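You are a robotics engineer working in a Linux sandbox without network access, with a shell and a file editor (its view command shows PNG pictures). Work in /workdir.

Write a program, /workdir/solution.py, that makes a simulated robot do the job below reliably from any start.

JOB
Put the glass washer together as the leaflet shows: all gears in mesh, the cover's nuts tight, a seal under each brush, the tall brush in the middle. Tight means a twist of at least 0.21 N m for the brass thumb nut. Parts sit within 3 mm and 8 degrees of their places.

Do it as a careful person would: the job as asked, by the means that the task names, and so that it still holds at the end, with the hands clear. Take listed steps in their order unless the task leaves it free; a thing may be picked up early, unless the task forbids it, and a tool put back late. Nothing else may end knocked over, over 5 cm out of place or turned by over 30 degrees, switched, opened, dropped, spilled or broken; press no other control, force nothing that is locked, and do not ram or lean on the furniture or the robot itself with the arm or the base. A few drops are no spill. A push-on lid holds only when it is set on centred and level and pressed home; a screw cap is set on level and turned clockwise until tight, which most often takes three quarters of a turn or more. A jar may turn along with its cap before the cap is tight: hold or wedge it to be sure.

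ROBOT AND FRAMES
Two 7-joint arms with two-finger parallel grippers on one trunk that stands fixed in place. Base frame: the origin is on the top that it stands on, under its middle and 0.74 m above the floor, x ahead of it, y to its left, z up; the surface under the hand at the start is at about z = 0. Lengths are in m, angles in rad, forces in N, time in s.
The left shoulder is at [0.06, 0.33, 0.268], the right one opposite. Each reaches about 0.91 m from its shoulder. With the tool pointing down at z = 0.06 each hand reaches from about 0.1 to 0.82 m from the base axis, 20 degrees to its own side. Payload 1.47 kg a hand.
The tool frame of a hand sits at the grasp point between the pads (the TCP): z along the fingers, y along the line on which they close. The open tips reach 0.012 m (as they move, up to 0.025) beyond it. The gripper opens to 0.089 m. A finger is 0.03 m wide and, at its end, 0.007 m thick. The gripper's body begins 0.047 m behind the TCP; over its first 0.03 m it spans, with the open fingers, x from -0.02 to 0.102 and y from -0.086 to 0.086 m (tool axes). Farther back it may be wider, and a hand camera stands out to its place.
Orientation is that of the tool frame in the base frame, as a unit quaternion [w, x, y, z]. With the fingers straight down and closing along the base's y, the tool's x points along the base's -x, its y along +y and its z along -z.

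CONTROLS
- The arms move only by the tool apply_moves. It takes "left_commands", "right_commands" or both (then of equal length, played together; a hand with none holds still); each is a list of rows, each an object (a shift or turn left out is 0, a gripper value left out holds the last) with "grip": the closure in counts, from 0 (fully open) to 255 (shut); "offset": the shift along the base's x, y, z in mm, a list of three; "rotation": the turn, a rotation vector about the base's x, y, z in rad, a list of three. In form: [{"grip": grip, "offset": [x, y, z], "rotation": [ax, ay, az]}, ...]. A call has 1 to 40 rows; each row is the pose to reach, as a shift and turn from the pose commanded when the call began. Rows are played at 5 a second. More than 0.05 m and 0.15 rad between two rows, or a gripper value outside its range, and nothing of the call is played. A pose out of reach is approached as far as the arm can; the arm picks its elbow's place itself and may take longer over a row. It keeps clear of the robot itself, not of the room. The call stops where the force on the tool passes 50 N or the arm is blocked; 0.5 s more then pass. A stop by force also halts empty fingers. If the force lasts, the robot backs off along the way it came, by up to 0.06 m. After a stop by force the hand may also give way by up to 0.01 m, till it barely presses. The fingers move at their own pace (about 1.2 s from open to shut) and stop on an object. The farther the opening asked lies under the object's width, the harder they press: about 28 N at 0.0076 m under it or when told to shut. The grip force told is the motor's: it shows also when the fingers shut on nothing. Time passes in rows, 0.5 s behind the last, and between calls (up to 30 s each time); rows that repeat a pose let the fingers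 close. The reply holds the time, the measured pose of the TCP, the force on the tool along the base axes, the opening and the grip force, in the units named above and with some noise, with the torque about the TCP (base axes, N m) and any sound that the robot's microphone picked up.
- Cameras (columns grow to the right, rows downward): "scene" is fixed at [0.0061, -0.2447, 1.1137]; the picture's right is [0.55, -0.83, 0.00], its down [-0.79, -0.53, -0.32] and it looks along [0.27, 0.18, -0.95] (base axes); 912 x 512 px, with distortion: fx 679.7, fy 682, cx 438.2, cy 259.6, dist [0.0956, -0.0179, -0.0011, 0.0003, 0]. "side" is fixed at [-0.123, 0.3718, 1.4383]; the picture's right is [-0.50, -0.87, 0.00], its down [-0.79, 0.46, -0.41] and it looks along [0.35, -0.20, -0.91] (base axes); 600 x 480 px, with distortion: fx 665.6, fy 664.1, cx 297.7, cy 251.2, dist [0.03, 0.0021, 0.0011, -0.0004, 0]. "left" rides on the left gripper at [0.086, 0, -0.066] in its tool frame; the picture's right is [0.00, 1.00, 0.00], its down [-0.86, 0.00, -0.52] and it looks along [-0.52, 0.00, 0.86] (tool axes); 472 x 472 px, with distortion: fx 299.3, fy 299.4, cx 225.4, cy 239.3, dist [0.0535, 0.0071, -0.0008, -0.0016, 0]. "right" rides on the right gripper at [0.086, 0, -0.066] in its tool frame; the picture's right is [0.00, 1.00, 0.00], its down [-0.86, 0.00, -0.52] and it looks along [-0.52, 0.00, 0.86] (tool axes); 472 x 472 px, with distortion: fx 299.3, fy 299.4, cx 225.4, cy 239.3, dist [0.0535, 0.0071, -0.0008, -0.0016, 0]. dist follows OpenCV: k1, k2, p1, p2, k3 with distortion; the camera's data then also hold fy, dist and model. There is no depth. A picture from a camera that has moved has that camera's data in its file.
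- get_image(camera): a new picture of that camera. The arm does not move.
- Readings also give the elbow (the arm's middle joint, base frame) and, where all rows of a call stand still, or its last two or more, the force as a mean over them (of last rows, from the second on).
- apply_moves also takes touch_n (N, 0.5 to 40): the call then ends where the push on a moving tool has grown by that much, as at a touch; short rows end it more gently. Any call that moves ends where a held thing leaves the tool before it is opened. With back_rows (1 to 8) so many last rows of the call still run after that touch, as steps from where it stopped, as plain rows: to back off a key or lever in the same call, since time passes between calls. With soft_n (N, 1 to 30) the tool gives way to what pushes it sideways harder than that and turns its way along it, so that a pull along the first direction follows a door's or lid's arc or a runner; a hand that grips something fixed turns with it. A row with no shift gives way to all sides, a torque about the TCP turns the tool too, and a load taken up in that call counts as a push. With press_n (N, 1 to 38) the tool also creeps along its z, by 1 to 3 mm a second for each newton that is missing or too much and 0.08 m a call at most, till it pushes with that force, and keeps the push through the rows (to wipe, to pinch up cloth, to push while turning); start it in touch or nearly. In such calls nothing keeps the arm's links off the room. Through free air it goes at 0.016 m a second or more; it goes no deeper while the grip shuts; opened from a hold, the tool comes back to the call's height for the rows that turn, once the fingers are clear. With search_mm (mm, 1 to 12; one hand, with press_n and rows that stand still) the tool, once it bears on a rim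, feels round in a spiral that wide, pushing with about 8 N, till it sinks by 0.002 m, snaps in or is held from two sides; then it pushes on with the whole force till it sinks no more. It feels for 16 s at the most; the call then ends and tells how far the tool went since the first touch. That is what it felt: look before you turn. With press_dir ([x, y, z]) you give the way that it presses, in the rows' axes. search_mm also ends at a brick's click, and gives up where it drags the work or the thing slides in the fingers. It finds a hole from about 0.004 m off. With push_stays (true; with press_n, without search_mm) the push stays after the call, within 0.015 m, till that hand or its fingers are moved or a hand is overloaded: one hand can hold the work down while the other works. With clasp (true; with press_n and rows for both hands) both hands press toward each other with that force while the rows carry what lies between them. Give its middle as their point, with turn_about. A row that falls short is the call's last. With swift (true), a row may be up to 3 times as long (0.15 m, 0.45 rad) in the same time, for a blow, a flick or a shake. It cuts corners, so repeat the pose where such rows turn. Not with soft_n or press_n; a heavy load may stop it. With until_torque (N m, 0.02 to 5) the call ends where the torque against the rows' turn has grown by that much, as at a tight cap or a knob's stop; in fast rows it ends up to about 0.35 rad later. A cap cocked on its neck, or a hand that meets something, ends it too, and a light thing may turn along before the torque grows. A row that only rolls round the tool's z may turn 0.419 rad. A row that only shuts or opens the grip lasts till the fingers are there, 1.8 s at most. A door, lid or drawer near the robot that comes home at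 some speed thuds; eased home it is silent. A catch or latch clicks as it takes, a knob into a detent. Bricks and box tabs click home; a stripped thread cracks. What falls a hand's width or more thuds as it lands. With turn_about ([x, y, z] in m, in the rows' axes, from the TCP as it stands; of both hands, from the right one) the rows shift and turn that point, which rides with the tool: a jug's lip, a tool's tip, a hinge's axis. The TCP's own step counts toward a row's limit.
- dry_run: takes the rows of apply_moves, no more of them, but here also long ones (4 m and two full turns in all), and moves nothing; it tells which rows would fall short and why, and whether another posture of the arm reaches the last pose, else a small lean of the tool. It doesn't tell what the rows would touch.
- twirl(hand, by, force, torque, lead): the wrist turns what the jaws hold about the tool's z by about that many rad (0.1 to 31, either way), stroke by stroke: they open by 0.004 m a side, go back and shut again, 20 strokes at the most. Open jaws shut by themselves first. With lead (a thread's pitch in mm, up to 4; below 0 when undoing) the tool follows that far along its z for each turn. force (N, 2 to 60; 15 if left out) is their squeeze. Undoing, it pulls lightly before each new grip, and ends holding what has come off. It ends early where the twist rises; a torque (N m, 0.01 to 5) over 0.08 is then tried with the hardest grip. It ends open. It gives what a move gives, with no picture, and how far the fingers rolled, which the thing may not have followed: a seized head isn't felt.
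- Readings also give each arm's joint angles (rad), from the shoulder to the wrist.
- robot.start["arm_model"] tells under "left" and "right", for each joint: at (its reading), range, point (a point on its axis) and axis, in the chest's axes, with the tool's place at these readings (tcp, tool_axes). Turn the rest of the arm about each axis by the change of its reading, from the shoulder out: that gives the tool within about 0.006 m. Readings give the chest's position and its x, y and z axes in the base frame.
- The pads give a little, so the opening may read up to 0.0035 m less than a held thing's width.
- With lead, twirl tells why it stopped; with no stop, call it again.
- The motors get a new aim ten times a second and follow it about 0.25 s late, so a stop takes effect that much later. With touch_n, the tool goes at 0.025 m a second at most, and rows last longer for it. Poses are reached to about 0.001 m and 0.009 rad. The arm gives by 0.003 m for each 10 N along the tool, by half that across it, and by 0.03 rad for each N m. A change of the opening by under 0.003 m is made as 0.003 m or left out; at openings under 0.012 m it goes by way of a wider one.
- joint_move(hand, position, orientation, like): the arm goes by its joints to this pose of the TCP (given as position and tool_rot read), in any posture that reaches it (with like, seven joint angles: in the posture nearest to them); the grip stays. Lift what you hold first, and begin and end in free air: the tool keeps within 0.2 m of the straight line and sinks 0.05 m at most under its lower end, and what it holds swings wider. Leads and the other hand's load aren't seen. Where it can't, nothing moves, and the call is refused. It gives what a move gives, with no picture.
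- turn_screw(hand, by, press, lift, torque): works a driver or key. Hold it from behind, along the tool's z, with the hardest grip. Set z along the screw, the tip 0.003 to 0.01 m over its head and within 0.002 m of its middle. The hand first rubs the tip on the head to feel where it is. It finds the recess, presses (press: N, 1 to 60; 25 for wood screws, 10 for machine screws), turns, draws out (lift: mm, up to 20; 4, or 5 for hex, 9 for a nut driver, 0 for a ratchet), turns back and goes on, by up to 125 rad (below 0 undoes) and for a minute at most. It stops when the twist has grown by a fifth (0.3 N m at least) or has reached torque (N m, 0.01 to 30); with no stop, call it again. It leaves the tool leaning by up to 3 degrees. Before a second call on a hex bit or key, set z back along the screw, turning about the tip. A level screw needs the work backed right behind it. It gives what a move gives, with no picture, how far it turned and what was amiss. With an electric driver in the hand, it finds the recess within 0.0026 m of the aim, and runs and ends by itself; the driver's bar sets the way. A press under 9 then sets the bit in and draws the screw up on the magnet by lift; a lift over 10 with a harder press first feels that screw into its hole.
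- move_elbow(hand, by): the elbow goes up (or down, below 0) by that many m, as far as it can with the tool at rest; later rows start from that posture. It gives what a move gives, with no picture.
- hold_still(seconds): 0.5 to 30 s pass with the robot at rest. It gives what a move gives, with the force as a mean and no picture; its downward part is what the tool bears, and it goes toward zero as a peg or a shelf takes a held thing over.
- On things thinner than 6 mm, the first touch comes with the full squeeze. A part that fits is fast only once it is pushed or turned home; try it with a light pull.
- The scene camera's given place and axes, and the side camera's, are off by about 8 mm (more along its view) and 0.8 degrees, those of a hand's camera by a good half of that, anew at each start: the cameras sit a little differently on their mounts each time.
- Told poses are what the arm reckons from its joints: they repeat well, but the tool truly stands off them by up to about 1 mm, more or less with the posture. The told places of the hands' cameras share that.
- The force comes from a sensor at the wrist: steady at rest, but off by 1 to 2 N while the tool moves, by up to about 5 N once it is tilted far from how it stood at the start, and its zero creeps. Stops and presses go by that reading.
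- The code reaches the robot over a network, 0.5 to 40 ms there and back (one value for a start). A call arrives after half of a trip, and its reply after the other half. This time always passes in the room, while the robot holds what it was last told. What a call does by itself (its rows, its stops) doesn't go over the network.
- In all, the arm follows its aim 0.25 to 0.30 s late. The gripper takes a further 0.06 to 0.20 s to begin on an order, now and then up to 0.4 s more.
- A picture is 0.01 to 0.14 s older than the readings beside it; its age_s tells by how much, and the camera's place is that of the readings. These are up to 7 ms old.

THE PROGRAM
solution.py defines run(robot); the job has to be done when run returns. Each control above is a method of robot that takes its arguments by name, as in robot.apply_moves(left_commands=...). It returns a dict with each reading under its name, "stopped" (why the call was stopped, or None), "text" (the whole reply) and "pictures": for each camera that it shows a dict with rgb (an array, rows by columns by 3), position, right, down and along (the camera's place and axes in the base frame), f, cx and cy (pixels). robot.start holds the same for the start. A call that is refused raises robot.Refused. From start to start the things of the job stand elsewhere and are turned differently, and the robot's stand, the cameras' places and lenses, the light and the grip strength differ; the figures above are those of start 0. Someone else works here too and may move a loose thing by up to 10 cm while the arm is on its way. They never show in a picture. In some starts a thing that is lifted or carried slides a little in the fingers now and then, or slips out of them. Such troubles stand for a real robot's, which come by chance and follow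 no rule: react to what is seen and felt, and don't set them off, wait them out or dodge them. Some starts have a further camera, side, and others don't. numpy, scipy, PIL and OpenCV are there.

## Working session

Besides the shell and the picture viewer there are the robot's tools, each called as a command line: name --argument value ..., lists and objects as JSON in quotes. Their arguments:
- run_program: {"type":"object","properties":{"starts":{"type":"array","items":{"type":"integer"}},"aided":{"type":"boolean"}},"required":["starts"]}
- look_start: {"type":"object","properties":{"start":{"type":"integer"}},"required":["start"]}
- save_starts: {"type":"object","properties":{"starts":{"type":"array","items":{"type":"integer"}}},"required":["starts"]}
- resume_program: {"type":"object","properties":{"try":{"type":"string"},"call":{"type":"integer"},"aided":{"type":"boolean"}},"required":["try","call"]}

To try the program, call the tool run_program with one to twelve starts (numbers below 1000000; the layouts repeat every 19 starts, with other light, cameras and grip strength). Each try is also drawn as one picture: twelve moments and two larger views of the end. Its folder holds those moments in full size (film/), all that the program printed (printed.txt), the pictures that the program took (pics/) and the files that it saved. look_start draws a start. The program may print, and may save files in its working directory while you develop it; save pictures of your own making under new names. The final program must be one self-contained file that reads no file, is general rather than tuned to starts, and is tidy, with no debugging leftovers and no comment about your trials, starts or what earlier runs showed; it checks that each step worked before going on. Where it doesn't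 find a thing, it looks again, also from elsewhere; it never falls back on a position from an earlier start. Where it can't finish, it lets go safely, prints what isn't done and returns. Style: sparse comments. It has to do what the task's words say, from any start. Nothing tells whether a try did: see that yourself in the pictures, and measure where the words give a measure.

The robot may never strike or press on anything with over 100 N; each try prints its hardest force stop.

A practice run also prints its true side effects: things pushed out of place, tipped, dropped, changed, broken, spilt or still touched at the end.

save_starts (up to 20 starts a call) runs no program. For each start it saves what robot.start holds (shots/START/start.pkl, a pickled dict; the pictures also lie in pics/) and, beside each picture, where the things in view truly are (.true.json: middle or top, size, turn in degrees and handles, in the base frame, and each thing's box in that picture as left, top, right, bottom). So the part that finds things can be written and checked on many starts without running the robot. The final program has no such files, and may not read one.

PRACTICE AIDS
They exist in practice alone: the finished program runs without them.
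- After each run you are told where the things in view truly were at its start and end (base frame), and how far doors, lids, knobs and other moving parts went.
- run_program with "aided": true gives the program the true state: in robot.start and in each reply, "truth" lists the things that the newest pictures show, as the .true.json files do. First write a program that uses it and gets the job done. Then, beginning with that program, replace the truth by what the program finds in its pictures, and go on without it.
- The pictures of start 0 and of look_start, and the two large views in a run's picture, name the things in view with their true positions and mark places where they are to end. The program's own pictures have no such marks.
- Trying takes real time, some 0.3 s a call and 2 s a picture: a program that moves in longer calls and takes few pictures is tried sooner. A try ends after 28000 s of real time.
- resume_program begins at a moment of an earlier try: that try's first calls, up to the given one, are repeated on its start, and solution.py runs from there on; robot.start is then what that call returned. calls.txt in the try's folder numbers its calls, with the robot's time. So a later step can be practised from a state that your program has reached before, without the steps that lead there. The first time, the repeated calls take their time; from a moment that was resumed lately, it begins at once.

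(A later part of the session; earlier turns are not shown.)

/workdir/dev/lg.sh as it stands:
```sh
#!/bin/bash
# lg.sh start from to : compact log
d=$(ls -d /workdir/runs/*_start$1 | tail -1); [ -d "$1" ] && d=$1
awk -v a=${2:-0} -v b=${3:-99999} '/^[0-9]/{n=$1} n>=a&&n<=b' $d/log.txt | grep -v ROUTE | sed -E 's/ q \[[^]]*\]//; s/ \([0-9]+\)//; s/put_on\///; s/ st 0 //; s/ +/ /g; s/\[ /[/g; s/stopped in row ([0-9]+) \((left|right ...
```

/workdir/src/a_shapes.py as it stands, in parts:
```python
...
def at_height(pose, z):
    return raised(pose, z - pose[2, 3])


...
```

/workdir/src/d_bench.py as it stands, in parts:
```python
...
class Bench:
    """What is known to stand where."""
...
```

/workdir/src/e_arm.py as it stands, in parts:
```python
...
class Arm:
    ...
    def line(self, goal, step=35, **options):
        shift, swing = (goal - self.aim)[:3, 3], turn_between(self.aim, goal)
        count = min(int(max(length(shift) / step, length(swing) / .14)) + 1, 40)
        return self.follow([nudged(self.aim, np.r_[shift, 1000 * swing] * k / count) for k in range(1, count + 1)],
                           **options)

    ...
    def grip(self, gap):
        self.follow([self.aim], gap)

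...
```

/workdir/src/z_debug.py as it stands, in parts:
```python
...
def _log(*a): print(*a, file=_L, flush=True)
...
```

```bash
cd /workdir && ls runs | tail -14
```

```text
012_start44
012_start45
012_start47
012_start49
012_start52
012_start53
012_start54
013_start39
013_start42
013_start43
013_start44
013_start45
013_start52
013_start53
```

```bash
cd /workdir && for d in runs/013*; do echo $d; grep -E "SEALEXP|PRINT" $d/log.txt | cut -c1-170; done
```

```text
runs/013_start39
PRINT Setback: stopped in row 3 (right hand): the force on the tool passed its limit at 55 N (the readings are from after the stop); the commanded pose is now the measure
  SEALEXP k 4 first True ok False home 107.7 rel -59 gap 15.6 [164.5 163.3 164. ]
  SEALEXP k 0 first False ok False home 107.7 rel -59 gap 16.8 [161.7 161.7 161.8]
  SEALEXP k 1 first False ok False home 107.7 rel -59 gap 16.3 [167.9 162.5 162.3 162.1]
  SEALEXP k 2 first False ok False home 107.7 rel -59 gap 18.9 [163.  161.7 161. ]
PRINT Setback: stopped in row 4 (right hand): the force on the tool passed its limit at 56 N (the readings are from after the stop); the commanded pose is now the measure
  SEALEXP k 0 first True ok False home 107.7 rel -59 gap 16.1 [162.3 161.2 161.7]
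  SEALEXP k 1 first False ok False home 107.7 rel -59 gap 16.8 [167.9 161.6 161.9 161.4]
  SEALEXP k 2 first False ok False home 107.7 rel -59 gap 18.4 [164.5 161.3 160.6]
PRINT Setback: stopped in row 4 (right hand): the force on the tool passed its limit at 53 N (the readings are from after the stop); the commanded pose is now the measure
  SEALEXP k 1 first True ok False home 107.7 rel -59 gap 15.2 [167.8 161.9 161.9 162.1]
  SEALEXP k 2 first False ok False home 107.7 rel -59 gap 18.4 [163.6 161.5 160.7]
PRINT Setback: stopped in row 4 (right hand): the force on the tool passed its limit at 55 N (the readings are from after the stop); the commanded pose is now the measure
  SEALEXP k 2 first True ok False home 107.7 rel -59 gap 18.9 [162.2 161.  160.6]
PRINT Setback: stopped in row 4 (right hand): the force on the tool passed its limit at 57 N (the readings are from after the stop); the commanded pose is now the measure
PRINT Setback: stopped in row 4 (right hand): the force on the tool passed its limit at 58 N (the readings are from after the stop); the commanded pose is now the measure
  SEALEXP k 4 first True ok False home 107.7 rel -59 gap 15.6 [162.1 161.  161.4]
  SEALEXP k 0 first False ok False home 107.7 rel -59 gap 15.2 [161.9 162.  161.9]
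  SEALEXP k 1 first False ok False home 107.7 rel -59 gap 15.2 [167.6 162.1 161.7 161.8]
  SEALEXP k 2 first False ok False home 107.7 rel -59 gap 17.9 [165.1 161.3 160.8]
PRINT Setback: stopped in row 4 (right hand): the force on the tool passed its limit at 56 N (the readings are from after the stop); the commanded pose is now the measure
PRINT Not done: seal, seal, seal, seal, seal, short brush, short brush, short brush, short brush, tall brush
PRINT sim 756 s, real 2900 s, cpu 35 s
runs/013_start42
  SEALEXP k 1 first True ok False home 107.7 rel 13 gap 14.7 [166.9 165.9 165.1 164.7]
  SEALEXP k 2 first False ok False home 107.7 rel 13 gap 16.0 [165.1 164.3 163.5]
PRINT Setback: stopped in row 4 (right hand): the force on the tool passed its limit at 61 N (the readings are from after the stop); the commanded pose is now the measure
  SEALEXP k 2 first True ok False home 107.7 rel -54 gap 17.6 [163.  160.2 145.5]
  SEALEXP k 3 first False ok True home 107.7 rel -54 gap 15.7 [ -0.4  -0.4  -0.3  -0.1  -0.1  -0.2  -1.1  -7.  108.9]
  SEALEXP k 3 first True ok True home 123.7 rel 9 gap 17.3 [ -1.2  -6.3 -12.5 -17.9 -23.6 -24.4 -19.3 -19.5 124.8]
  SEALEXP k 4 first True ok True home 107.7 rel -33 gap 16.0 [156.4 154.4 108.4]
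  SEALEXP k 0 first True ok False home 107.7 rel 10 gap 15.4 [165.6 165.2 164.7]
  SEALEXP k 1 first False ok False home 107.7 rel 10 gap 15.4 [165.2 164.3 164.  163.8]
  SEALEXP k 2 first False ok False home 107.7 rel 10 gap 16.3 [163.8 163.3 162.5]
PRINT Setback: stopped in row 5 (right hand): the force on the tool passed its limit at 50 N (the readings are from after the stop); the commanded pose is now the measure
  SEALEXP k 1 first True ok True home 107.7 rel 45 gap 16.6 [159.9 146.7 108.3]
  SEALEXP k 2 first True ok False home 107.7 rel 26 gap 16.6 [164.5 163.9 162.5]
PRINT Setback: stopped in row 4 (right hand): the force on the tool passed its limit at 58 N (the readings are from after the stop); the commanded pose is now the measure
  SEALEXP k 3 first True ok True home 107.7 rel 54 gap 17.9 [ -0.3  -0.1  -4.   -6.2 -11.5 -14.8 -15.1 -15.3 107.8]
PRINT sim 902 s, real 2631 s, cpu 43 s
runs/013_start43
PRINT Setback: the seal does not go on
  SEALEXP k 2 first True ok False home 107.7 rel -6 gap 16.6 [157.3 155.  127.7]
  SEALEXP k 3 first False ok True home 107.7 rel -6 gap 15.8 [ -0.4  -0.6  -0.7  -0.5  -0.7  -0.6  -0.6  -0.8 108.2]
PRINT Setback: stopped in row 3 (right hand): the force on the tool passed its limit at 61 N (the readings are from after the stop); the commanded pose is now the measure
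  SEALEXP k 4 first True ok False home 123.7 rel -50 gap 14.8 [163.9 163.2 162.9]
  SEALEXP k 0 first False ok False home 123.7 rel -50 gap 15.1 [162.9 162.8 162.6]
  SEALEXP k 1 first False ok False home 123.7 rel -50 gap 15.5 [167.8 162.3 162.5 162.5]
  SEALEXP k 2 first False ok False home 123.7 rel -50 gap 17.3 [165.4 161.9 161.4]
PRINT Setback: stopped in row 3 (right hand): the force on the tool passed its limit at 59 N (the readings are from after the stop); the commanded pose is now the measure
  SEALEXP k 0 first True ok False home 123.7 rel -50 gap 15.5 [161.9 164.  162.1]
  SEALEXP k 1 first False ok True home 123.7 rel -50 gap 14.8 [166.8 155.9 124.2]
  SEALEXP k 1 first True ok False home 107.7 rel 30 gap 15.1 [163.6 162.5 161.6 160.8]
  SEALEXP k 2 first False ok False home 107.7 rel 31 gap 15.8 [160.9 160.  146.3]
  SEALEXP k 3 first False ok True home 107.7 rel 31 gap 15.1 [ -0.9  -0.7  -0.6  -5.2  -9.9 -16.6 -21.1 -21.2 108.2]
PRINT Setback: the seal is not in the hand as it should be
  SEALEXP k 2 first True ok False home 107.7 rel -13 gap 17.6 [164.  163.4 162.8]
PRINT Setback: stopped in row 4 (right hand): the force on the tool passed its limit at 58 N (the readings are from after the stop); the commanded pose is now the measure
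  SEALEXP k 3 first True ok True home 107.7 rel -48 gap 17.6 [ -0.7  -4.4  -8.7 -14.9 -18.4 -23.6 -24.3 -23.8 107.8]
  SEALEXP k 4 first True ok True home 107.7 rel -21 gap 15.5 [107.8]
PRINT Setback: the short brush slipped out of the hand
PRINT sim 982 s, real 2768 s, cpu 51 s
runs/013_start44
PRINT Setback: the gear is not where it was seen
  SEALEXP k 4 first True ok False home 107.7 rel 19 gap 12.0 [166.7 166.7 166.3]
  SEALEXP k 0 first False ok False home 107.7 rel 19 gap 14.7 [165.9 165.7 165.6]
  SEALEXP k 1 first False ok False home 107.7 rel 19 gap 14.7 [166.8 165.5 165.4 165.4]
  SEALEXP k 2 first False ok False home 107.7 rel 19 gap 16.0 [165.7 165.1 165. ]
PRINT Setback: stopped in row 4 (right hand): the force on the tool passed its limit at 56 N (the readings are from after the stop); the commanded pose is now the measure
  SEALEXP k 0 first True ok False home 107.7 rel 39 gap 16.0 [158.5 158.2 157.7]
  SEALEXP k 1 first False ok True home 107.7 rel 39 gap 14.1 [159.6 107.9]
PRINT Setback: the fingers missed the seal
PRINT Setback: the fingers missed the seal
  SEALEXP k 1 first True ok False home 123.7 rel 8 gap 14.5 [167.9 166.3 166.  166. ]
  SEALEXP k 2 first False ok False home 123.7 rel 8 gap 14.7 [166. 166. 166.]
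PRINT Setback: stopped in row 4 (right hand): the force on the tool passed its limit at 57 N (the readings are from after the stop); the commanded pose is now the measure
  SEALEXP k 2 first True ok True home 123.7 rel 38 gap 16.4 [154.7 151.  124.1]
PRINT Setback: stopped in row 3 (right hand): the force on the tool passed its limit at 50 N (the readings are from after the stop); the commanded pose is now the measure
  SEALEXP k 4 first True ok True home 107.7 rel 27 gap 13.7 [144.8 108. ]
  SEALEXP k 0 first True ok False home 107.7 rel 7 gap 13.2 [163.8 163.5 163.1]
  SEALEXP k 1 first False ok False home 107.7 rel 7 gap 14.7 [163.7 162.7 162.4 162.1]
  SEALEXP k 2 first False ok False home 107.7 rel 7 gap 15.5 [162.1 161.3 159.9]
  SEALEXP k 3 first False ok True home 107.7 rel 7 gap 14.7 [-14.4 -17.5 -17.1 -17.8 -18.4 -18.1 -18.  -18.  107.9]
  SEALEXP k 1 first True ok True home 107.7 rel 1 gap 17.6 [159.4 107.8]
PRINT Setback: the short brush is not in the hand as it should be
PRINT Setback: the short brush is not in the hand as it should be
PRINT Setback: the tall brush does not go on
PRINT sim 1167 s, real 3294 s, cpu 61 s
runs/013_start45
PRINT Setback: the fingers missed the seal
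  SEALEXP k 4 first True ok True home 107.7 rel 11 gap 15.2 [108.2]
PRINT Setback: the seal does not go on
  SEALEXP k 0 first True ok False home 123.7 rel 10 gap 14.4 [165.  164.4 163.8]
  SEALEXP k 1 first False ok False home 123.7 rel 10 gap 14.8 [164.1 163.2 162.8 162.4]
  SEALEXP k 2 first False ok False home 123.7 rel 11 gap 15.6 [162.6 162.  160.4]
  SEALEXP k 3 first False ok True home 123.7 rel 11 gap 14.8 [-16.5 -21.4 -19.  -19.6 -20.1 -20.3 -20.3 -20.5 124.5]
PRINT Setback: the seal does not go on
PRINT Setback: the seal does not go on
  SEALEXP k 1 first True ok True home 107.7 rel 19 gap 16.4 [159.6 104. ]
  SEALEXP k 2 first True ok True home 107.7 rel -10 gap 16.4 [156.1 133.6 107.9]
PRINT Setback: no seal is within reach
PRINT Setback: no seal is within reach
PRINT Setback: no seal is within reach
PRINT Setback: no seal is within reach
PRINT Setback: no seal is within reach
PRINT Setback: no seal is within reach
PRINT Setback: no seal is within reach
PRINT Not done: seal, short brush, short brush, short brush, short brush, tall brush
PRINT sim 862 s, real 2432 s, cpu 64 s
runs/013_start52
PRINT Setback: stopped in row 3 (right hand): the force on the tool passed its limit at 55 N (the readings are from after the stop); the commanded pose is now the measure
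  SEALEXP k 4 first True ok False home 107.7 rel 40 gap 15.1 [161.7 161.7 161.5]
  SEALEXP k 0 first False ok False home 107.7 rel 40 gap 14.8 [161.6 161.6 161.5]
  SEALEXP k 1 first False ok False home 107.7 rel 40 gap 15.7 [165.7 162.9 162.7 162.6]
  SEALEXP k 2 first False ok False home 107.7 rel 39 gap 16.7 [161.1 160.7 160.4]
PRINT Setback: stopped in row 4 (left hand): the force on the tool passed its limit at 60 N (the readings are from after the stop); the commanded pose is now the measured
  SEALEXP k 0 first True ok False home 107.7 rel 40 gap 14.8 [160.7 160.5 160.7]
  SEALEXP k 1 first False ok False home 107.7 rel 40 gap 14.8 [159.8 156.8 156.6 156.3]
  SEALEXP k 2 first False ok False home 107.7 rel 40 gap 16.0 [156.2 155.8 143.4]
  SEALEXP k 3 first False ok True home 107.7 rel 40 gap 14.8 [ -0.4  -0.8  -0.5  -0.6  -4.3  -9.7 -16.3 -19.3 108.2]
  SEALEXP k 1 first True ok True home 123.7 rel -1 gap 15.7 [161.4 124.2]
  SEALEXP k 2 first True ok False home 107.7 rel 6 gap 16.0 [163.2 162.1 137.8]
PRINT Setback: stopped in row 12 (right hand): the force on the tool passed its limit at 50 N (the readings are from after the stop); the commanded pose is now the measur
  SEALEXP k 3 first True ok True home 107.7 rel 28 gap 16.7 [ -0.9  -0.9  -0.6  -0.7  -0.7  -0.8  -0.6  -0.7 108.3]
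  SEALEXP k 4 first True ok False home 107.7 rel 4 gap 16.0 [164.6 164.3 163.8]
  SEALEXP k 0 first False ok False home 107.7 rel 4 gap 15.1 [163.9 163.4 163.2]
  SEALEXP k 1 first False ok True home 107.7 rel 4 gap 15.1 [163.2 108.5]
  SEALEXP k 0 first True ok False home 107.7 rel -3 gap 14.8 [166.6 166.5 166.5]
  SEALEXP k 1 first False ok False home 107.7 rel -3 gap 14.8 [167.6 166.2 165.8 165.2]
  SEALEXP k 2 first False ok False home 107.7 rel -3 gap 15.7 [165.3 164.  162.5]
  SEALEXP k 3 first False ok True home 107.7 rel -3 gap 14.8 [-22.2 -25.9  -6.2  -8.1  -7.9  -8.   -7.9  -7.6 108.6]
PRINT Setback: the short brush is not where it was seen
PRINT Setback: the short brush is not where it was seen
PRINT sim 993 s, real 2889 s, cpu 49 s
runs/013_start53
  SEALEXP k 2 first True ok False home 107.7 rel 2 gap 18.4 [166.8 165.5 164.5]
PRINT Setback: stopped in row 3 (right hand): the force on the tool passed its limit at 55 N (the readings are from after the stop); the commanded pose is now the measure
PRINT Setback: stopped in row 4 (right hand): the force on the tool passed its limit at 58 N (the readings are from after the stop); the commanded pose is now the measure
  SEALEXP k 4 first True ok False home 107.7 rel -66 gap 15.2 [163.  162.9 162.8]
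  SEALEXP k 0 first False ok False home 107.7 rel -66 gap 16.8 [162.5 162.  162. ]
  SEALEXP k 1 first False ok False home 107.7 rel -66 gap 16.4 [168.  162.5 162.1 162.3]
  SEALEXP k 2 first False ok False home 107.7 rel -66 gap 18.8 [165.5 161.8 161. ]
PRINT Setback: stopped in row 4 (right hand): the force on the tool passed its limit at 60 N (the readings are from after the stop); the commanded pose is now the measure
  SEALEXP k 0 first True ok False home 107.7 rel -66 gap 15.6 [161.9 161.9 162. ]
  SEALEXP k 1 first False ok False home 107.7 rel -66 gap 16.0 [167.1 162.1 162.  161.9]
  SEALEXP k 2 first False ok False home 107.7 rel -66 gap 17.6 [165.2 161.1 160.9]
PRINT Setback: stopped in row 4 (right hand): the force on the tool passed its limit at 58 N (the readings are from after the stop); the commanded pose is now the measure
  SEALEXP k 1 first True ok False home 107.7 rel -66 gap 15.6 [167.  161.8 161.7 161.6]
  SEALEXP k 2 first False ok False home 107.7 rel -66 gap 18.0 [166.  161.  160.5]
PRINT Setback: stopped in row 4 (right hand): the force on the tool passed its limit at 56 N (the readings are from after the stop); the commanded pose is now the measure
  SEALEXP k 2 first True ok False home 107.7 rel -66 gap 18.4 [165.8 160.9 160.3]
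PRINT Setback: stopped in row 4 (right hand): the force on the tool passed its limit at 58 N (the readings are from after the stop); the commanded pose is now the measure
PRINT Setback: stopped in row 3 (right hand): the force on the tool passed its limit at 56 N (the readings are from after the stop); the commanded pose is now the measure
PRINT Not done: seal, seal, seal, seal, seal, short brush, short brush, short brush, short brush, tall brush
PRINT sim 741 s, real 2724 s, cpu 36 s
```

```bash
cd /workdir && for s in 39 53 42; do echo == $s; n=$(grep -m1 -E "HELD [0-9]+ seal" runs/013_start$s/log.txt | awk '{print $2}'); W=200 dev/lg.sh $s $((n-10)) $((n+10)); done
```

```text
== 39
257 427.4 r fit/take/travel [402.4 -322.6 70.4] h9.8/0.0 gap 33.6 g 0.0 F [-0.1 -0.3 0.4] M 0.000 
258 428.5 r fit/take [402.2 -322.6 70.4] h9.8/0.1 gap 33.6 g 0.1 F [-0.2 -0.3 0. ] M -0.010 
 MEASURE 259 seal slack 6 [402.59 -322.44 5. ] moved [0.13 -0.16] 0.00 share 0.90
260 429.3 r fit/take/settle [402.1 -322.4 65. ] h9.8/0.0 gap 33.6 g 0.1 F [0.1 -0.3 0.3] M 0.000 
261 431.2 r fit/take/lower [402.5 -322.3 32.3] h9.8/0.1 gap 33.6 g 0.0 F [0.1 0.1 0.3] M 0.000 
262 432.6 r fit/take/grip [402.4 -322.3 32.4] h9.8/0.1 gap 20.5 g 3.4 F [0.2 0. 1.2] M 0.000 
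263 434.2 r fit/take/rise [402.7 -322.6 77.6] h9.8/0.1 gap 20.5 g 3.5 F [-0.1 -0.2 -0.3] M 0.000 
264 435.4 r fit/insert/travel [402.6 -322.6 130.5] h9.8/0.1 gap 20.5 g 3.9 F [0. -0.1 -0.2] M 0.000 
265 437.4 r fit/insert/travel [254.8 -2.2 192.3] h47.9/-0.2 gap 20.5 g 4.0 F [0.1 -0.6 0. ] M 0.000 
266 438.4 r fit/insert [255.4 -2.5 192. ] h47.8/-0.2 gap 20.5 g 3.5 F [0.1 -0.5 0. ] M 0.000 
 HELD 267 seal [-0. -0.01 0.34] [0. 0. -0.] share 0.82
 HELD 267 seal [-0.57 -0. 0.85] [0. -5. -0.] share 0.84
 MEASURE 267 shaft slack 3 [254.81 -3.51 0. ] moved [-0.54 -1.25] 0.00 share 0.76
268 439.5 r fit/insert/settle [254.6 -4.3 169.5] h47.8/-0.2 gap 20.5 g 3.6 F [0.1 -0.2 0.2] M 0.000 
269 440.2 r fit/insert/settle [254.7 -3. 169.6] h47.8/-0.2 gap 20.5 g 3.8 F [0.3 0. 0. ] M 0.000 
270 442.8 r fit/insert/lower [257. -0.8 150.5] h47.8/0.5 gap 24.8 g 13.4 F [-0.3 -2.7 13.6] M 0.020 
271 444.4 r fit/grip [256.9 -0.9 150.1] h47.8/0.5 gap 32.9 g 0.0 F [0.1 -0.7 0.1] M 0.010 
272 445.3 r fit/rise [254.6 -2.4 171.3] h47.9/0.3 gap 32.9 g 0.0 F [0.1 -0.5 0.3] M 0.000 
273 446.1 r fit/settle [254.6 -3.8 171.1] h47.9/0.0 gap 32.9 g 0.0 F [0.4 -0.7 0.3] M 0.000 
274 447.2 r fit/grip [254.6 -3.8 171.1] h47.9/0.0 gap 16.8 g 0.0 F [0.4 -0.7 0.2] M 0.000 
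275 449.0 r fit [255. -3.2 166. ] h47.8/0.0 gap 17.3 g 0.5 F [-1. -2.3 6.2] M -0.020 
276 450.2 r fit [255.4 -3. 165.6] h47.8/0.1 gap 17.7 g 0.9 F [-1.7 -3. 11.1] M -0.020 
277 451.9 r fit [255.6 -2.4 165.2] h47.8/0.3 gap 17.9 g 4.8 F [-1.4 -5.5 15.7] M -0.020 
== 53
270 437.3 r fit/take/travel [357.9 -328. 70. ] h4.8/-0.1 gap 34.0 g 0.0 F [0. 0.6 0.4] M 0.010 
271 438.3 r fit/take [358. -328.2 70.3] h4.8/0.0 gap 34.0 g 0.0 F [0. 0.8 0.5] M 0.010 
 MEASURE 272 seal slack 6 [357.75 -328.19 5. ] moved [-0.07 -0.22] 0.00 share 0.90
273 439.2 r fit/take/settle [357.6 -328. 65.1] h4.9/-0.1 gap 34.0 g 0.0 F [0. 0.9 0.4] M 0.010 
274 441.1 r fit/take/lower [358. -328.3 32.6] h4.8/0.0 gap 34.0 g 0.0 F [0.3 0.6 0.5] M 0.010 
275 442.3 r fit/take/grip [358.1 -328.3 33. ] h4.8/0.0 gap 21.6 g 3.7 F [0.3 0.6 1.6] M 0.010 
276 443.9 r fit/take/rise [357.5 -328.3 77.1] h4.8/0.0 gap 21.6 g 3.1 F [0.1 0.8 0. ] M 0.010 
277 445.1 r fit/insert/travel [358. -328.1 110.1] h4.8/0.0 gap 21.6 g 3.4 F [-0.1 0.6 0.2] M -0.010 
278 447.1 r fit/insert/travel [194.9 -23.9 193.2] h68.7/-0.1 gap 21.6 g 3.3 F [0.4 0.6 0. ] M 0.000 
279 448.1 r fit/insert [195.2 -24.1 193.1] h68.7/0.1 gap 21.6 g 3.2 F [0.2 0.5 0.2] M 0.000 
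 HELD 280 seal [-0.01 0.01 0.02] [-0. -0. 0.] share 0.83
 HELD 280 seal [-1.8 0.03 1.6 ] [0. -19. -0.] share 0.85
 MEASURE 280 shaft slack 3 [194.54 -24.43 0. ] moved [-0.23 0.04] 0.00 share 0.71
281 449.2 r fit/insert/settle [195.2 -23.9 170.6] h68.7/-0.1 gap 21.6 g 3.3 F [0.1 0.6 0.5] M 0.000 
282 451.8 r fit/insert/lower [195.9 -21.8 150. ] h68.7/0.5 gap 24.8 g 11.8 F [0.5 -0.4 11.8] M -0.010 
283 453.4 r fit/grip [195.8 -22.1 149.8] h68.7/0.4 gap 32.0 g 0.1 F [0.3 0.9 0.1] M -0.010 
284 454.4 r fit/rise [194.6 -23.5 171.5] h68.7/-0.0 gap 32.0 g 0.0 F [0.1 0.9 0.2] M -0.010 
285 455.1 r fit/settle [194.6 -23.4 171.4] h68.7/-0.1 gap 32.0 g 0.1 F [0. 1. 0.2] M -0.010 
286 455.9 r fit/settle [195.1 -25.2 171.1] h68.7/-0.0 gap 32.0 g 0.1 F [-0.1 0.7 0.3] M 0.010 
287 456.7 r fit/settle [194.2 -24.6 171. ] h68.7/-0.1 gap 32.0 g 0.2 F [0.1 0.9 0.5] M 0.000 
288 457.9 r fit/grip [194.2 -24.6 171. ] h68.7/-0.1 gap 16.0 g 0.0 F [0.1 0.8 0.4] M 0.010 
289 459.1 r fit/lower [194.3 -24.7 166.8] h68.7/-0.1 gap 16.0 g 0.1 F [0.2 0.7 1.2] M 0.000STOP4: the force on the tool changed by as much as was asked; the commanded pose now lies on the row's lin 
290 462.5 r fit [195.4 -23.1 165.5] h68.6/0.2 gap 17.2 g 1.8 F [-0.4 -2.6 14.3] M 0.000 
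== 42
263 446.7 r fit/take/travel [339. -402. 70.1] h5.0/-0.1 gap 34.6 g 0.0 F [0.1 0.4 0.1] M 0.010 
264 447.7 r fit/take [338.9 -402. 70.4] h5.0/0.0 gap 34.6 g 0.0 F [0.1 0.2 0.3] M 0.000 
 MEASURE 265 seal slack 6 [338.2 -401.97 5. ] moved [-0.85 -0.05] 0.00 share 0.89
266 448.5 r fit/take/settle [337.9 -402. 64.9] h5.0/0.0 gap 34.6 g 0.1 F [0.5 0.3 0.1] M 0.000 
267 450.5 r fit/take/lower [338.1 -402.2 32. ] h5.0/0.0 gap 34.6 g 0.0 F [0.2 0.3 0.2] M 0.010 
268 451.6 r fit/take/grip [338.1 -402.2 32.3] h5.0/0.0 gap 21.8 g 2.7 F [0. 0.6 1.2] M 0.010 
269 453.2 r fit/take/rise [337.6 -402.2 77.6] h5.0/0.0 gap 21.8 g 2.2 F [0.5 0.4 0.1] M 0.000 
270 454.4 r fit/insert/travel [337.6 -401.9 130.1] h5.0/0.1 gap 21.8 g 2.7 F [0.3 0.5 0. ] M -0.010 
271 456.6 r fit/insert/travel [268.6 -39.2 192.6] h67.4/0.0 gap 21.8 g 2.7 F [0.1 0.2 0.1] M 0.000 
272 457.6 r fit/insert [268.9 -39.6 192.6] h67.3/-0.1 gap 21.8 g 2.6 F [0.5 0.2 0.2] M 0.000 
 HELD 273 seal [-0.01 0.05 0.01] [0. 0. 0.] share 0.85
 HELD 273 seal [-1.79 0.08 1.74] [-0. -4. 0.] share 0.86
 MEASURE 273 shaft slack 3 [268.85 -39.4 0. ] moved [-0.21 0.05] 0.00 share 0.77
274 458.7 r fit/insert/settle [268.7 -39.7 169.2] h67.3/-0.1 gap 21.8 g 2.5 F [0.4 0.2 0.1] M 0.010 
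275 461.3 r fit/insert/lower [270.4 -37.1 149.1] h67.3/0.5 gap 24.3 g 9.0 F [-1.3 -0.5 12.4] M 0.030 
276 462.7 r fit/grip [270.3 -37.2 148.9] h67.3/0.5 gap 32.6 g 0.0 F [0.2 0.3 -0.1] M 0.000 
277 463.6 r fit/rise [268.8 -39.6 170.5] h67.3/0.1 gap 32.6 g 0.1 F [0.4 0.2 0. ] M 0.000 
278 464.4 r fit/settle [268.9 -39.4 171.3] h67.3/0.1 gap 32.6 g 0.1 F [0.4 0.5 -0.3] M 0.000 
279 465.7 r fit/grip [268.9 -39.4 171.3] h67.3/0.1 gap 5.8 g 0.1 F [0.2 0.2 0. ] M 0.000 
280 467.6 r fit/lower [269.4 -39.2 166.9] h67.3/-0.1 gap 5.1 g 0.0 F [0.2 -0.3 1.4] M 0.010STOP7: the force on the tool changed by as much as was asked; the commanded pose now lies on the row's lin 
281 468.4 r fit/rise [268.7 -39.8 172.1] h67.3/0.1 gap 5.8 g 0.0 F [0.1 0.5 -0.1] M 0.010 
282 469.4 r fit/grip [268.7 -39.8 172.1] h67.3/0.1 gap 15.7 g 0.0 F [0. 0.1 -0.2] M 0.010 
283 471.3 r fit/lower [269.1 -38.7 165.9] h67.3/0.1 gap 15.4 g 4.2 F [-0.6 -1.1 4.4] M 0.010STOP7: the force on the tool changed by as much as was asked; the commanded pose now lies on the row's lin 
```

```bash
cd /workdir && cat dev/off.py; cat runs/013_start39/calls.txt | sed -n 1,5p; ls runs/013_start39 runs/013_start39/film; cat dev/build.py
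```

```text
# offline helpers: loads src into this namespace
import glob,json,pickle,sys,time
for f in sorted(glob.glob('/workdir/src/[a-y]_*.py')): exec(compile(open(f).read(),f,'exec'))
np.set_printoptions(precision=2,suppress=True,linewidth=190)
LOGS={int(f.split('start')[1].split('/')[0]):f for f in sorted(glob.glob('/workdir/runs/00[89]_start*/log.pkl'))}
def load(f,tag=None,h=None,mount=MOUNT):
    out=[]
    for t,hh,p,r in pickle.load(open(f,'rb')):
        if (tag is None or t in tag.split()) and h in(None,hh):
            v=View(p,1000*np.array(r[hh+'_position']),1000*r[hh+'_finger_gap'],mount);v.tag=t;v.hand=hh;out.append(v)
    return out
NAMES={'glass washer base':BASE,'gear cover':COVER,'orange drive pinion':PINION,'white brush gear':GEAR,'shaft seal':SEAL,'short brush':SHORT_BRUSH}
def truth(s):
    D={}
    for f in glob.glob(f'/workdir/shots/{s%19}/pics/*.true.json'):
        j=json.load(open(f)); j=j['things'] if isinstance(j,dict) else j
        for t in j:
            c=np.array(t['centre'])*1000;k=NAMES[t['name']]
            D[tuple(c.round())]=Part(k,upright(c[0],c[1],0 if k is BASE else 5*(c[2]-k.height/2>2.5),t['yaw']))
    return list(D.values())
def tw(M):
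    D=inverse(MOUNT)@M;return np.r_[D[:3,3],1000*turn_between(np.eye(4),D)]
def overlay(v,parts,S=2,crop=None,hand=True,text=''):
    im=cv2.resize(np.clip(v.rgb[:,:,::-1],0,255).astype(np.uint8),None,fx=S,fy=S,interpolation=cv2.INTER_CUBIC)
    L=v.layers(parts)
    for pcs,pose in [(p.kind.pieces,p.pose) for p in parts]+hand*[(finger_pieces(v.gap),v.tool)]:
        z=pose[2,3]
        for pc,X,p,n in v.outlines(pcs,inverse(v.camera)@pose,z,L):
            l=z+pc.level;free=(sample(L,p+2*n,np.inf)<l-.05)&(sample(L,p-1.5*n,np.inf)<l+.05)
            for q in p[free]: cv2.circle(im,tuple(int(a) for a in (q+.5)*S),int(S>3),(255,0,255) if pc.contrast else (255,255,0),-1)
    if crop is not None:
        c=v.project(np.array([crop[0]],float))[0]*S;im=cv2.getRectSubPix(im,(crop[1],)*2,tuple(float(a) for a in np.clip(c,0,472*S-1)))
    im=im[::-1,::-1].copy();cv2.putText(im,text,(4,16),0,.55,(0,255,255),2);return im
def mont(ims,cols,out='/tmp/a.png'):
    ims=list(ims)
    while len(ims)%cols: ims.append(ims[0]*0)
    cv2.imwrite(out,np.vstack([np.hstack(ims[i:i+cols]) for i in range(0,len(ims),cols)]))
def fulltruth(s):
    T=truth(s);P=[p for p in T if p.kind is PINION][0];b=[p for p in T if p.kind is SHORT_BRUSH and p.position[0]>380][0]
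    a=azimuth(b.position-P.position)-azimuth([140,194.5]);u=toward(a-90)
    return T+[Part(NUT,frame(b.position+u*d)) for d in(72,128)]+[Part(TALL_BRUSH,frame(b.position+u*200))]
try: MOUNTS=pickle.load(open('/workdir/dev/mounts.pkl','rb'))
except Exception: pass
KINDS={k.name:k for k in (BASE,PINION,GEAR,COVER,NUT,SEAL,SHORT_BRUSH,TALL_BRUSH)}
def _part(p): return p and Part(KINDS[p[0]],p[1])
def rundir(s): return s if isinstance(s,str) else sorted(glob.glob(f'/workdir/runs/*_start{s}'))[-1]
def views(s,ns=None,tag=None):
    d=rundir(s);out={}
    fs=sorted((f[:-4] for f in glob.glob(d+'/pics/*.png') if '/000_' not in f and f.endswith(('left.png','right.png'))),key=lambda f:int(f.split('/')[-1].split('_')[0]))
    R=pickle.load(open(d+'/views.pkl','rb'))
    for f,r in zip(fs[-len(R):],R):
        if (ns is not None and r['n'] not in ns) or (tag and tag not in r['tag']): continue
        try: p=json.load(open(f+'.json'))
        except FileNotFoundError: print('no',f);continue
        p['rgb']=cv2.imread(f+'.png')[:,:,::-1]
        v=View(p,r['position'],r['gap'],r['mount']);v.n=r['n'];v.tag=r['tag'];v.hand=r['hand'];v.r=r
        v.parts=[_part(q) for q in r['parts']];v.load=_part(r['load']);v.fitted=[_part(q) for q in r['fitted']];v.trays=r['trays'];out[v.n]=v
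    return out
1 1.3 s joint_move
2 2.5 s joint_move
3 6.7 s joint_move
4 9.8 s joint_move
5 11.3 s joint_move
runs/013_start39:
calls.txt
film
film.png
log.txt
pics
printed.txt
solution.py
views.pkl

runs/013_start39/film:
00_0s.png
01_23s.png
02_58s.png
03_101s.png
04_142s.png
05_178s.png
06_250s.png
07_313s.png
08_438s.png
09_541s.png
10_700s.png
11_756s.png
import glob,sys
files=sorted(glob.glob('/workdir/src/[a-y]_*.py'))+([] if 'final' in sys.argv else ['/workdir/src/z_debug.py'])+[a for a in sys.argv[1:] if a.endswith('.py')]
s=''.join(open(f).read() for f in files);compile(s,'solution.py','exec');open('/workdir/solution.py','w').write(s);print(len(s.splitlines()),'lines')
```

```bash
cd /workdir && cat > dev/xbase.py <<'EOF'

import json
def snap(arm, name):
    r = arm.robot.get_image(camera=arm.name); p = r['pictures'][arm.name]
    cv2.imwrite(f'x_{len(_V):02d}_{name}.png', p['rgb'][:, :, ::-1]); _V.append(0)
    for t in r.get('truth') or []:
        if 'seal' in t['name'] and t['centre'][2] > .05: _log('   TRUTH', name, {k: v for k, v in t.items() if k != 'name'})
def xarm(robot, name='right'):
    return Arm(robot, name, Bench())
EOF
cat > dev/x1.py <<'EOF'

def _run(robot):
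    arm = xarm(robot); start = arm.aim
    snap(arm, 'start')
    for z in (163, 161, 160, 159, 158, 157, 156, 155, 154, 153, 152, 150, 148):
        arm.line(at_height(start, z)); snap(arm, str(z))
    arm.grip(32); snap(arm, 'open')
    arm.line(at_height(start, 175)); snap(arm, 'up')
EOF
python dev/build.py dev/xbase.py dev/x1.py; sed -n 279,283p runs/013_start53/calls.txt
```

```text
1395 lines
279 448.1 s hold_still
280 448.1 s get_image
281 449.2 s apply_moves
282 451.8 s apply_moves
283 453.4 s apply_moves
```

resume_program --try "013_start53" --call 281 --aided true

```text
start 53: the program ran to its end; ended at 462 s after 31 calls; force stops 0; side effects: none; picture: runs/014_start53/film.png
truly, at the start (base frame, m): glass washer base middle [0.233, 0.019, 0.044], turned -176.0 degrees; gear cover middle [0.36, 0.308, 0.016], turned -95.0 degrees; orange drive pinion middle [0.29, -0.371, 0.013], turned -86.0 degrees; white brush gear middle [0.188, -0.191, 0.048], turned -86.0 degrees; shaft seal middle [0.347, -0.164, 0.01], turned -86.0 degrees; short brush middle [0.165, 0.419, 0.06], turned 84.0 degrees; white brush gear middle [0.194, -0.284, 0.048], turned -86.0 degrees; shaft seal middle [0.351, -0.219, 0.01], turned -86.0 degrees; short brush middle [0.201, 0.322, 0.06], turned -95.0 degrees; white brush gear middle [0.138, -0.483, 0.043], turned -62.0 degrees; shaft seal middle [0.354, -0.273, 0.01], turned -86.0 degrees; short brush middle [0.193, 0.23, 0.06], turned -95.0 degrees; white brush gear middle [0.278, -0.185, 0.048], turned -86.0 degrees; shaft seal middle [0.358, -0.328, 0.01], turned -86.0 degrees; short brush middle [0.418, -0.169, 0.06], turned -86.0 degrees; white brush gear middle [0.284, -0.278, 0.048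], turned -86.0 degrees
truly, at the end (base frame, m): glass washer base middle [0.233, 0.019, 0.044], turned -176.0 degrees; gear cover middle [0.234, 0.018, 0.079], turned -176.0 degrees; orange drive pinion middle [0.29, -0.371, 0.013], turned -86.0 degrees; white brush gear middle [0.272, 0.062, 0.093], turned -56.0 degrees; shaft seal middle [0.347, -0.164, 0.01], turned -86.0 degrees; short brush middle [0.165, 0.419, 0.06], turned 84.0 degrees; white brush gear middle [0.233, 0.018, 0.093], turned -44.0 degrees; shaft seal middle [0.351, -0.219, 0.01], turned -86.0 degrees; short brush middle [0.201, 0.322, 0.06], turned -95.0 degrees; white brush gear middle [0.195, -0.025, 0.093], turned -112.0 degrees; shaft seal middle [0.354, -0.273, 0.01], turned -86.0 degrees; short brush middle [0.193, 0.23, 0.06], turned -95.0 degrees; white brush gear middle [0.19, 0.057, 0.093], turned -56.0 degrees; shaft seal middle [0.195, -0.024, 0.134], turned -24.0 degrees; short brush middle [0.418, -0.169, 0.06], turned -86.0 degrees; white brush gear middle [0.277, -0.02, 0.093], turned 4.0 degrees
sim 462 s, real 1157 s, cpu 1 s
```

```bash
cd /workdir; W=220 dev/lg.sh runs/014_start53; cat > dev/xm.py <<'EOF'
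import sys,glob,cv2,numpy as np
d=sys.argv[1];cols=int(sys.argv[2]);S=int(sys.argv[3]) if len(sys.argv)>3 else 3
fs=sorted(glob.glob(d+'/x_*.png'))
if len(sys.argv)>4: fs=[fs[int(a)] for a in sys.argv[4:]]
ims=[]
for f in fs:
    im=cv2.imread(f)[255:365,172:292];im=cv2.resize(im,None,fx=S,fy=S,interpolation=cv2.INTER_CUBIC)[::-1,::-1].copy()
    cv2.putText(im,f.split('x_')[-1][:-4],(4,16),0,.55,(0,255,255),2);ims.append(im)
while len(ims)%cols: ims.append(ims[0]*0)
cv2.imwrite('/tmp/a.png',np.vstack([np.hstack(ims[i:i+cols]) for i in range(0,len(ims),cols)]))
EOF
python dev/xm.py runs/014_start53 4
```

```text
 TRUTH start {'centre': [0.195, -0.024, 0.148], 'size': [0.025, 0.025, 0.01], 'yaw': -22.0, 'tilt': 0, 'foot_top_z': [0.143, 0.153]}
1 450.0 r [195.4 -23.7 163.4] h68.6/0.1 gap 21.6 g 3.2 F [0. 0.8 0.4] M 0.000 
 TRUTH 163 {'centre': [0.195, -0.024, 0.14], 'size': [0.025, 0.025, 0.01], 'yaw': -22.0, 'tilt': 0, 'foot_top_z': [0.135, 0.145]}
2 450.8 r [195. -24. 160.9] h68.6/0.1 gap 21.6 g 3.6 F [0.2 0.8 0.2] M 0.000 
 TRUTH 161 {'centre': [0.195, -0.024, 0.138], 'size': [0.025, 0.025, 0.01], 'yaw': -22.0, 'tilt': 0, 'foot_top_z': [0.133, 0.143]}
3 451.6 r [195.3 -24. 160. ] h68.6/0.1 gap 21.6 g 3.1 F [0.2 0.9 0.4] M -0.010 
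 TRUTH 160 {'centre': [0.195, -0.024, 0.137], 'size': [0.025, 0.025, 0.01], 'yaw': -22.0, 'tilt': 0, 'foot_top_z': [0.132, 0.142]}
4 452.4 r [195.3 -23.8 159.7] h68.6/-0.0 gap 21.6 g 3.2 F [-0.2 1.1 2.3] M -0.010 
 TRUTH 159 {'centre': [0.195, -0.024, 0.137], 'size': [0.025, 0.025, 0.01], 'yaw': -22.0, 'tilt': 1, 'foot_top_z': [0.132, 0.142]}
5 453.2 r [195.3 -23.4 159.2] h68.6/0.1 gap 23.6 g 6.9 F [0.2 1. 3.1] M -0.020 
 TRUTH 158 {'centre': [0.195, -0.024, 0.137], 'size': [0.025, 0.025, 0.01], 'yaw': -23.0, 'tilt': 5, 'foot_top_z': [0.131, 0.143]}
6 454.0 r [195.4 -23.3 158.8] h68.6/0.1 gap 24.8 g 13.0 F [0. 0.3 4.3] M -0.020 
 TRUTH 157 {'centre': [0.195, -0.024, 0.136], 'size': [0.025, 0.025, 0.01], 'yaw': -23.0, 'tilt': 5, 'foot_top_z': [0.13, 0.142]}
7 454.8 r [195.4 -23.3 158.7] h68.7/0.1 gap 24.8 g 12.8 F [0.3 0.6 6.5] M -0.020 
 TRUTH 156 {'centre': [0.195, -0.024, 0.136], 'size': [0.025, 0.025, 0.01], 'yaw': -23.0, 'tilt': 5, 'foot_top_z': [0.13, 0.142]}
8 455.6 r [195.4 -23.2 158. ] h68.7/0.2 gap 24.8 g 13.4 F [0.2 0.2 7.5] M -0.010 
 TRUTH 155 {'centre': [0.195, -0.024, 0.136], 'size': [0.025, 0.025, 0.01], 'yaw': -23.0, 'tilt': 7, 'foot_top_z': [0.129, 0.142]}
9 456.4 r [195.4 -23. 157.5] h68.7/0.2 gap 24.8 g 12.8 F [0.3 0.3 7.4] M -0.010 
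 TRUTH 154 {'centre': [0.195, -0.024, 0.135], 'size': [0.025, 0.025, 0.01], 'yaw': -23.0, 'tilt': 10, 'foot_top_z': [0.128, 0.143]}
10 457.2 r [195.5 -23.2 156.6] h68.7/0.2 gap 24.8 g 13.1 F [0. 0. 7.5] M -0.010 
 TRUTH 153 {'centre': [0.195, -0.024, 0.135], 'size': [0.025, 0.025, 0.01], 'yaw': -23.0, 'tilt': 14, 'foot_top_z': [0.127, 0.143]}
11 458.1 r [195.6 -23.1 156.2] h68.7/0.2 gap 24.8 g 13.0 F [-0.4 -0.8 9.3] M 0.000 
 TRUTH 152 {'centre': [0.195, -0.023, 0.134], 'size': [0.025, 0.025, 0.01], 'yaw': -23.0, 'tilt': 17, 'foot_top_z': [0.126, 0.143]}
12 458.9 r [195.6 -22.7 154.6] h68.7/0.2 gap 24.8 g 13.0 F [-0.4 -1.3 10.6] M -0.010 
 TRUTH 150 {'centre': [0.196, -0.023, 0.134], 'size': [0.025, 0.025, 0.01], 'yaw': -24.0, 'tilt': 23, 'foot_top_z': [0.124, 0.143]}
13 459.7 r [195.9 -22.4 153.5] h68.7/0.3 gap 24.8 g 13.5 F [-0.8 -1.9 12.5] M -0.010 
 TRUTH 148 {'centre': [0.196, -0.023, 0.134], 'size': [0.025, 0.025, 0.01], 'yaw': -24.0, 'tilt': 23, 'foot_top_z': [0.124, 0.143]}
14 461.3 r grip [195.8 -22.7 153.3] h68.7/0.1 gap 32.4 g 0.1 F [0.3 0.7 0.5] M -0.010 
 TRUTH open {'centre': [0.195, -0.024, 0.134], 'size': [0.025, 0.025, 0.01], 'yaw': -24.0, 'tilt': 23, 'foot_top_z': [0.124, 0.143]}
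15 462.1 r [194.7 -24.3 175.4] h68.7/0.2 gap 32.4 g 0.1 F [0.1 1. 0.3] M 0.000 
 TRUTH up {'centre': [0.195, -0.024, 0.134], 'size': [0.025, 0.025, 0.01], 'yaw': -24.0, 'tilt': 23, 'foot_top_z': [0.124, 0.143]}
PRINT sim 462 s, real 1157 s, cpu 1 sls: cannot access '/workdir/runs/*_startruns/014_start53': No such file or directory
```

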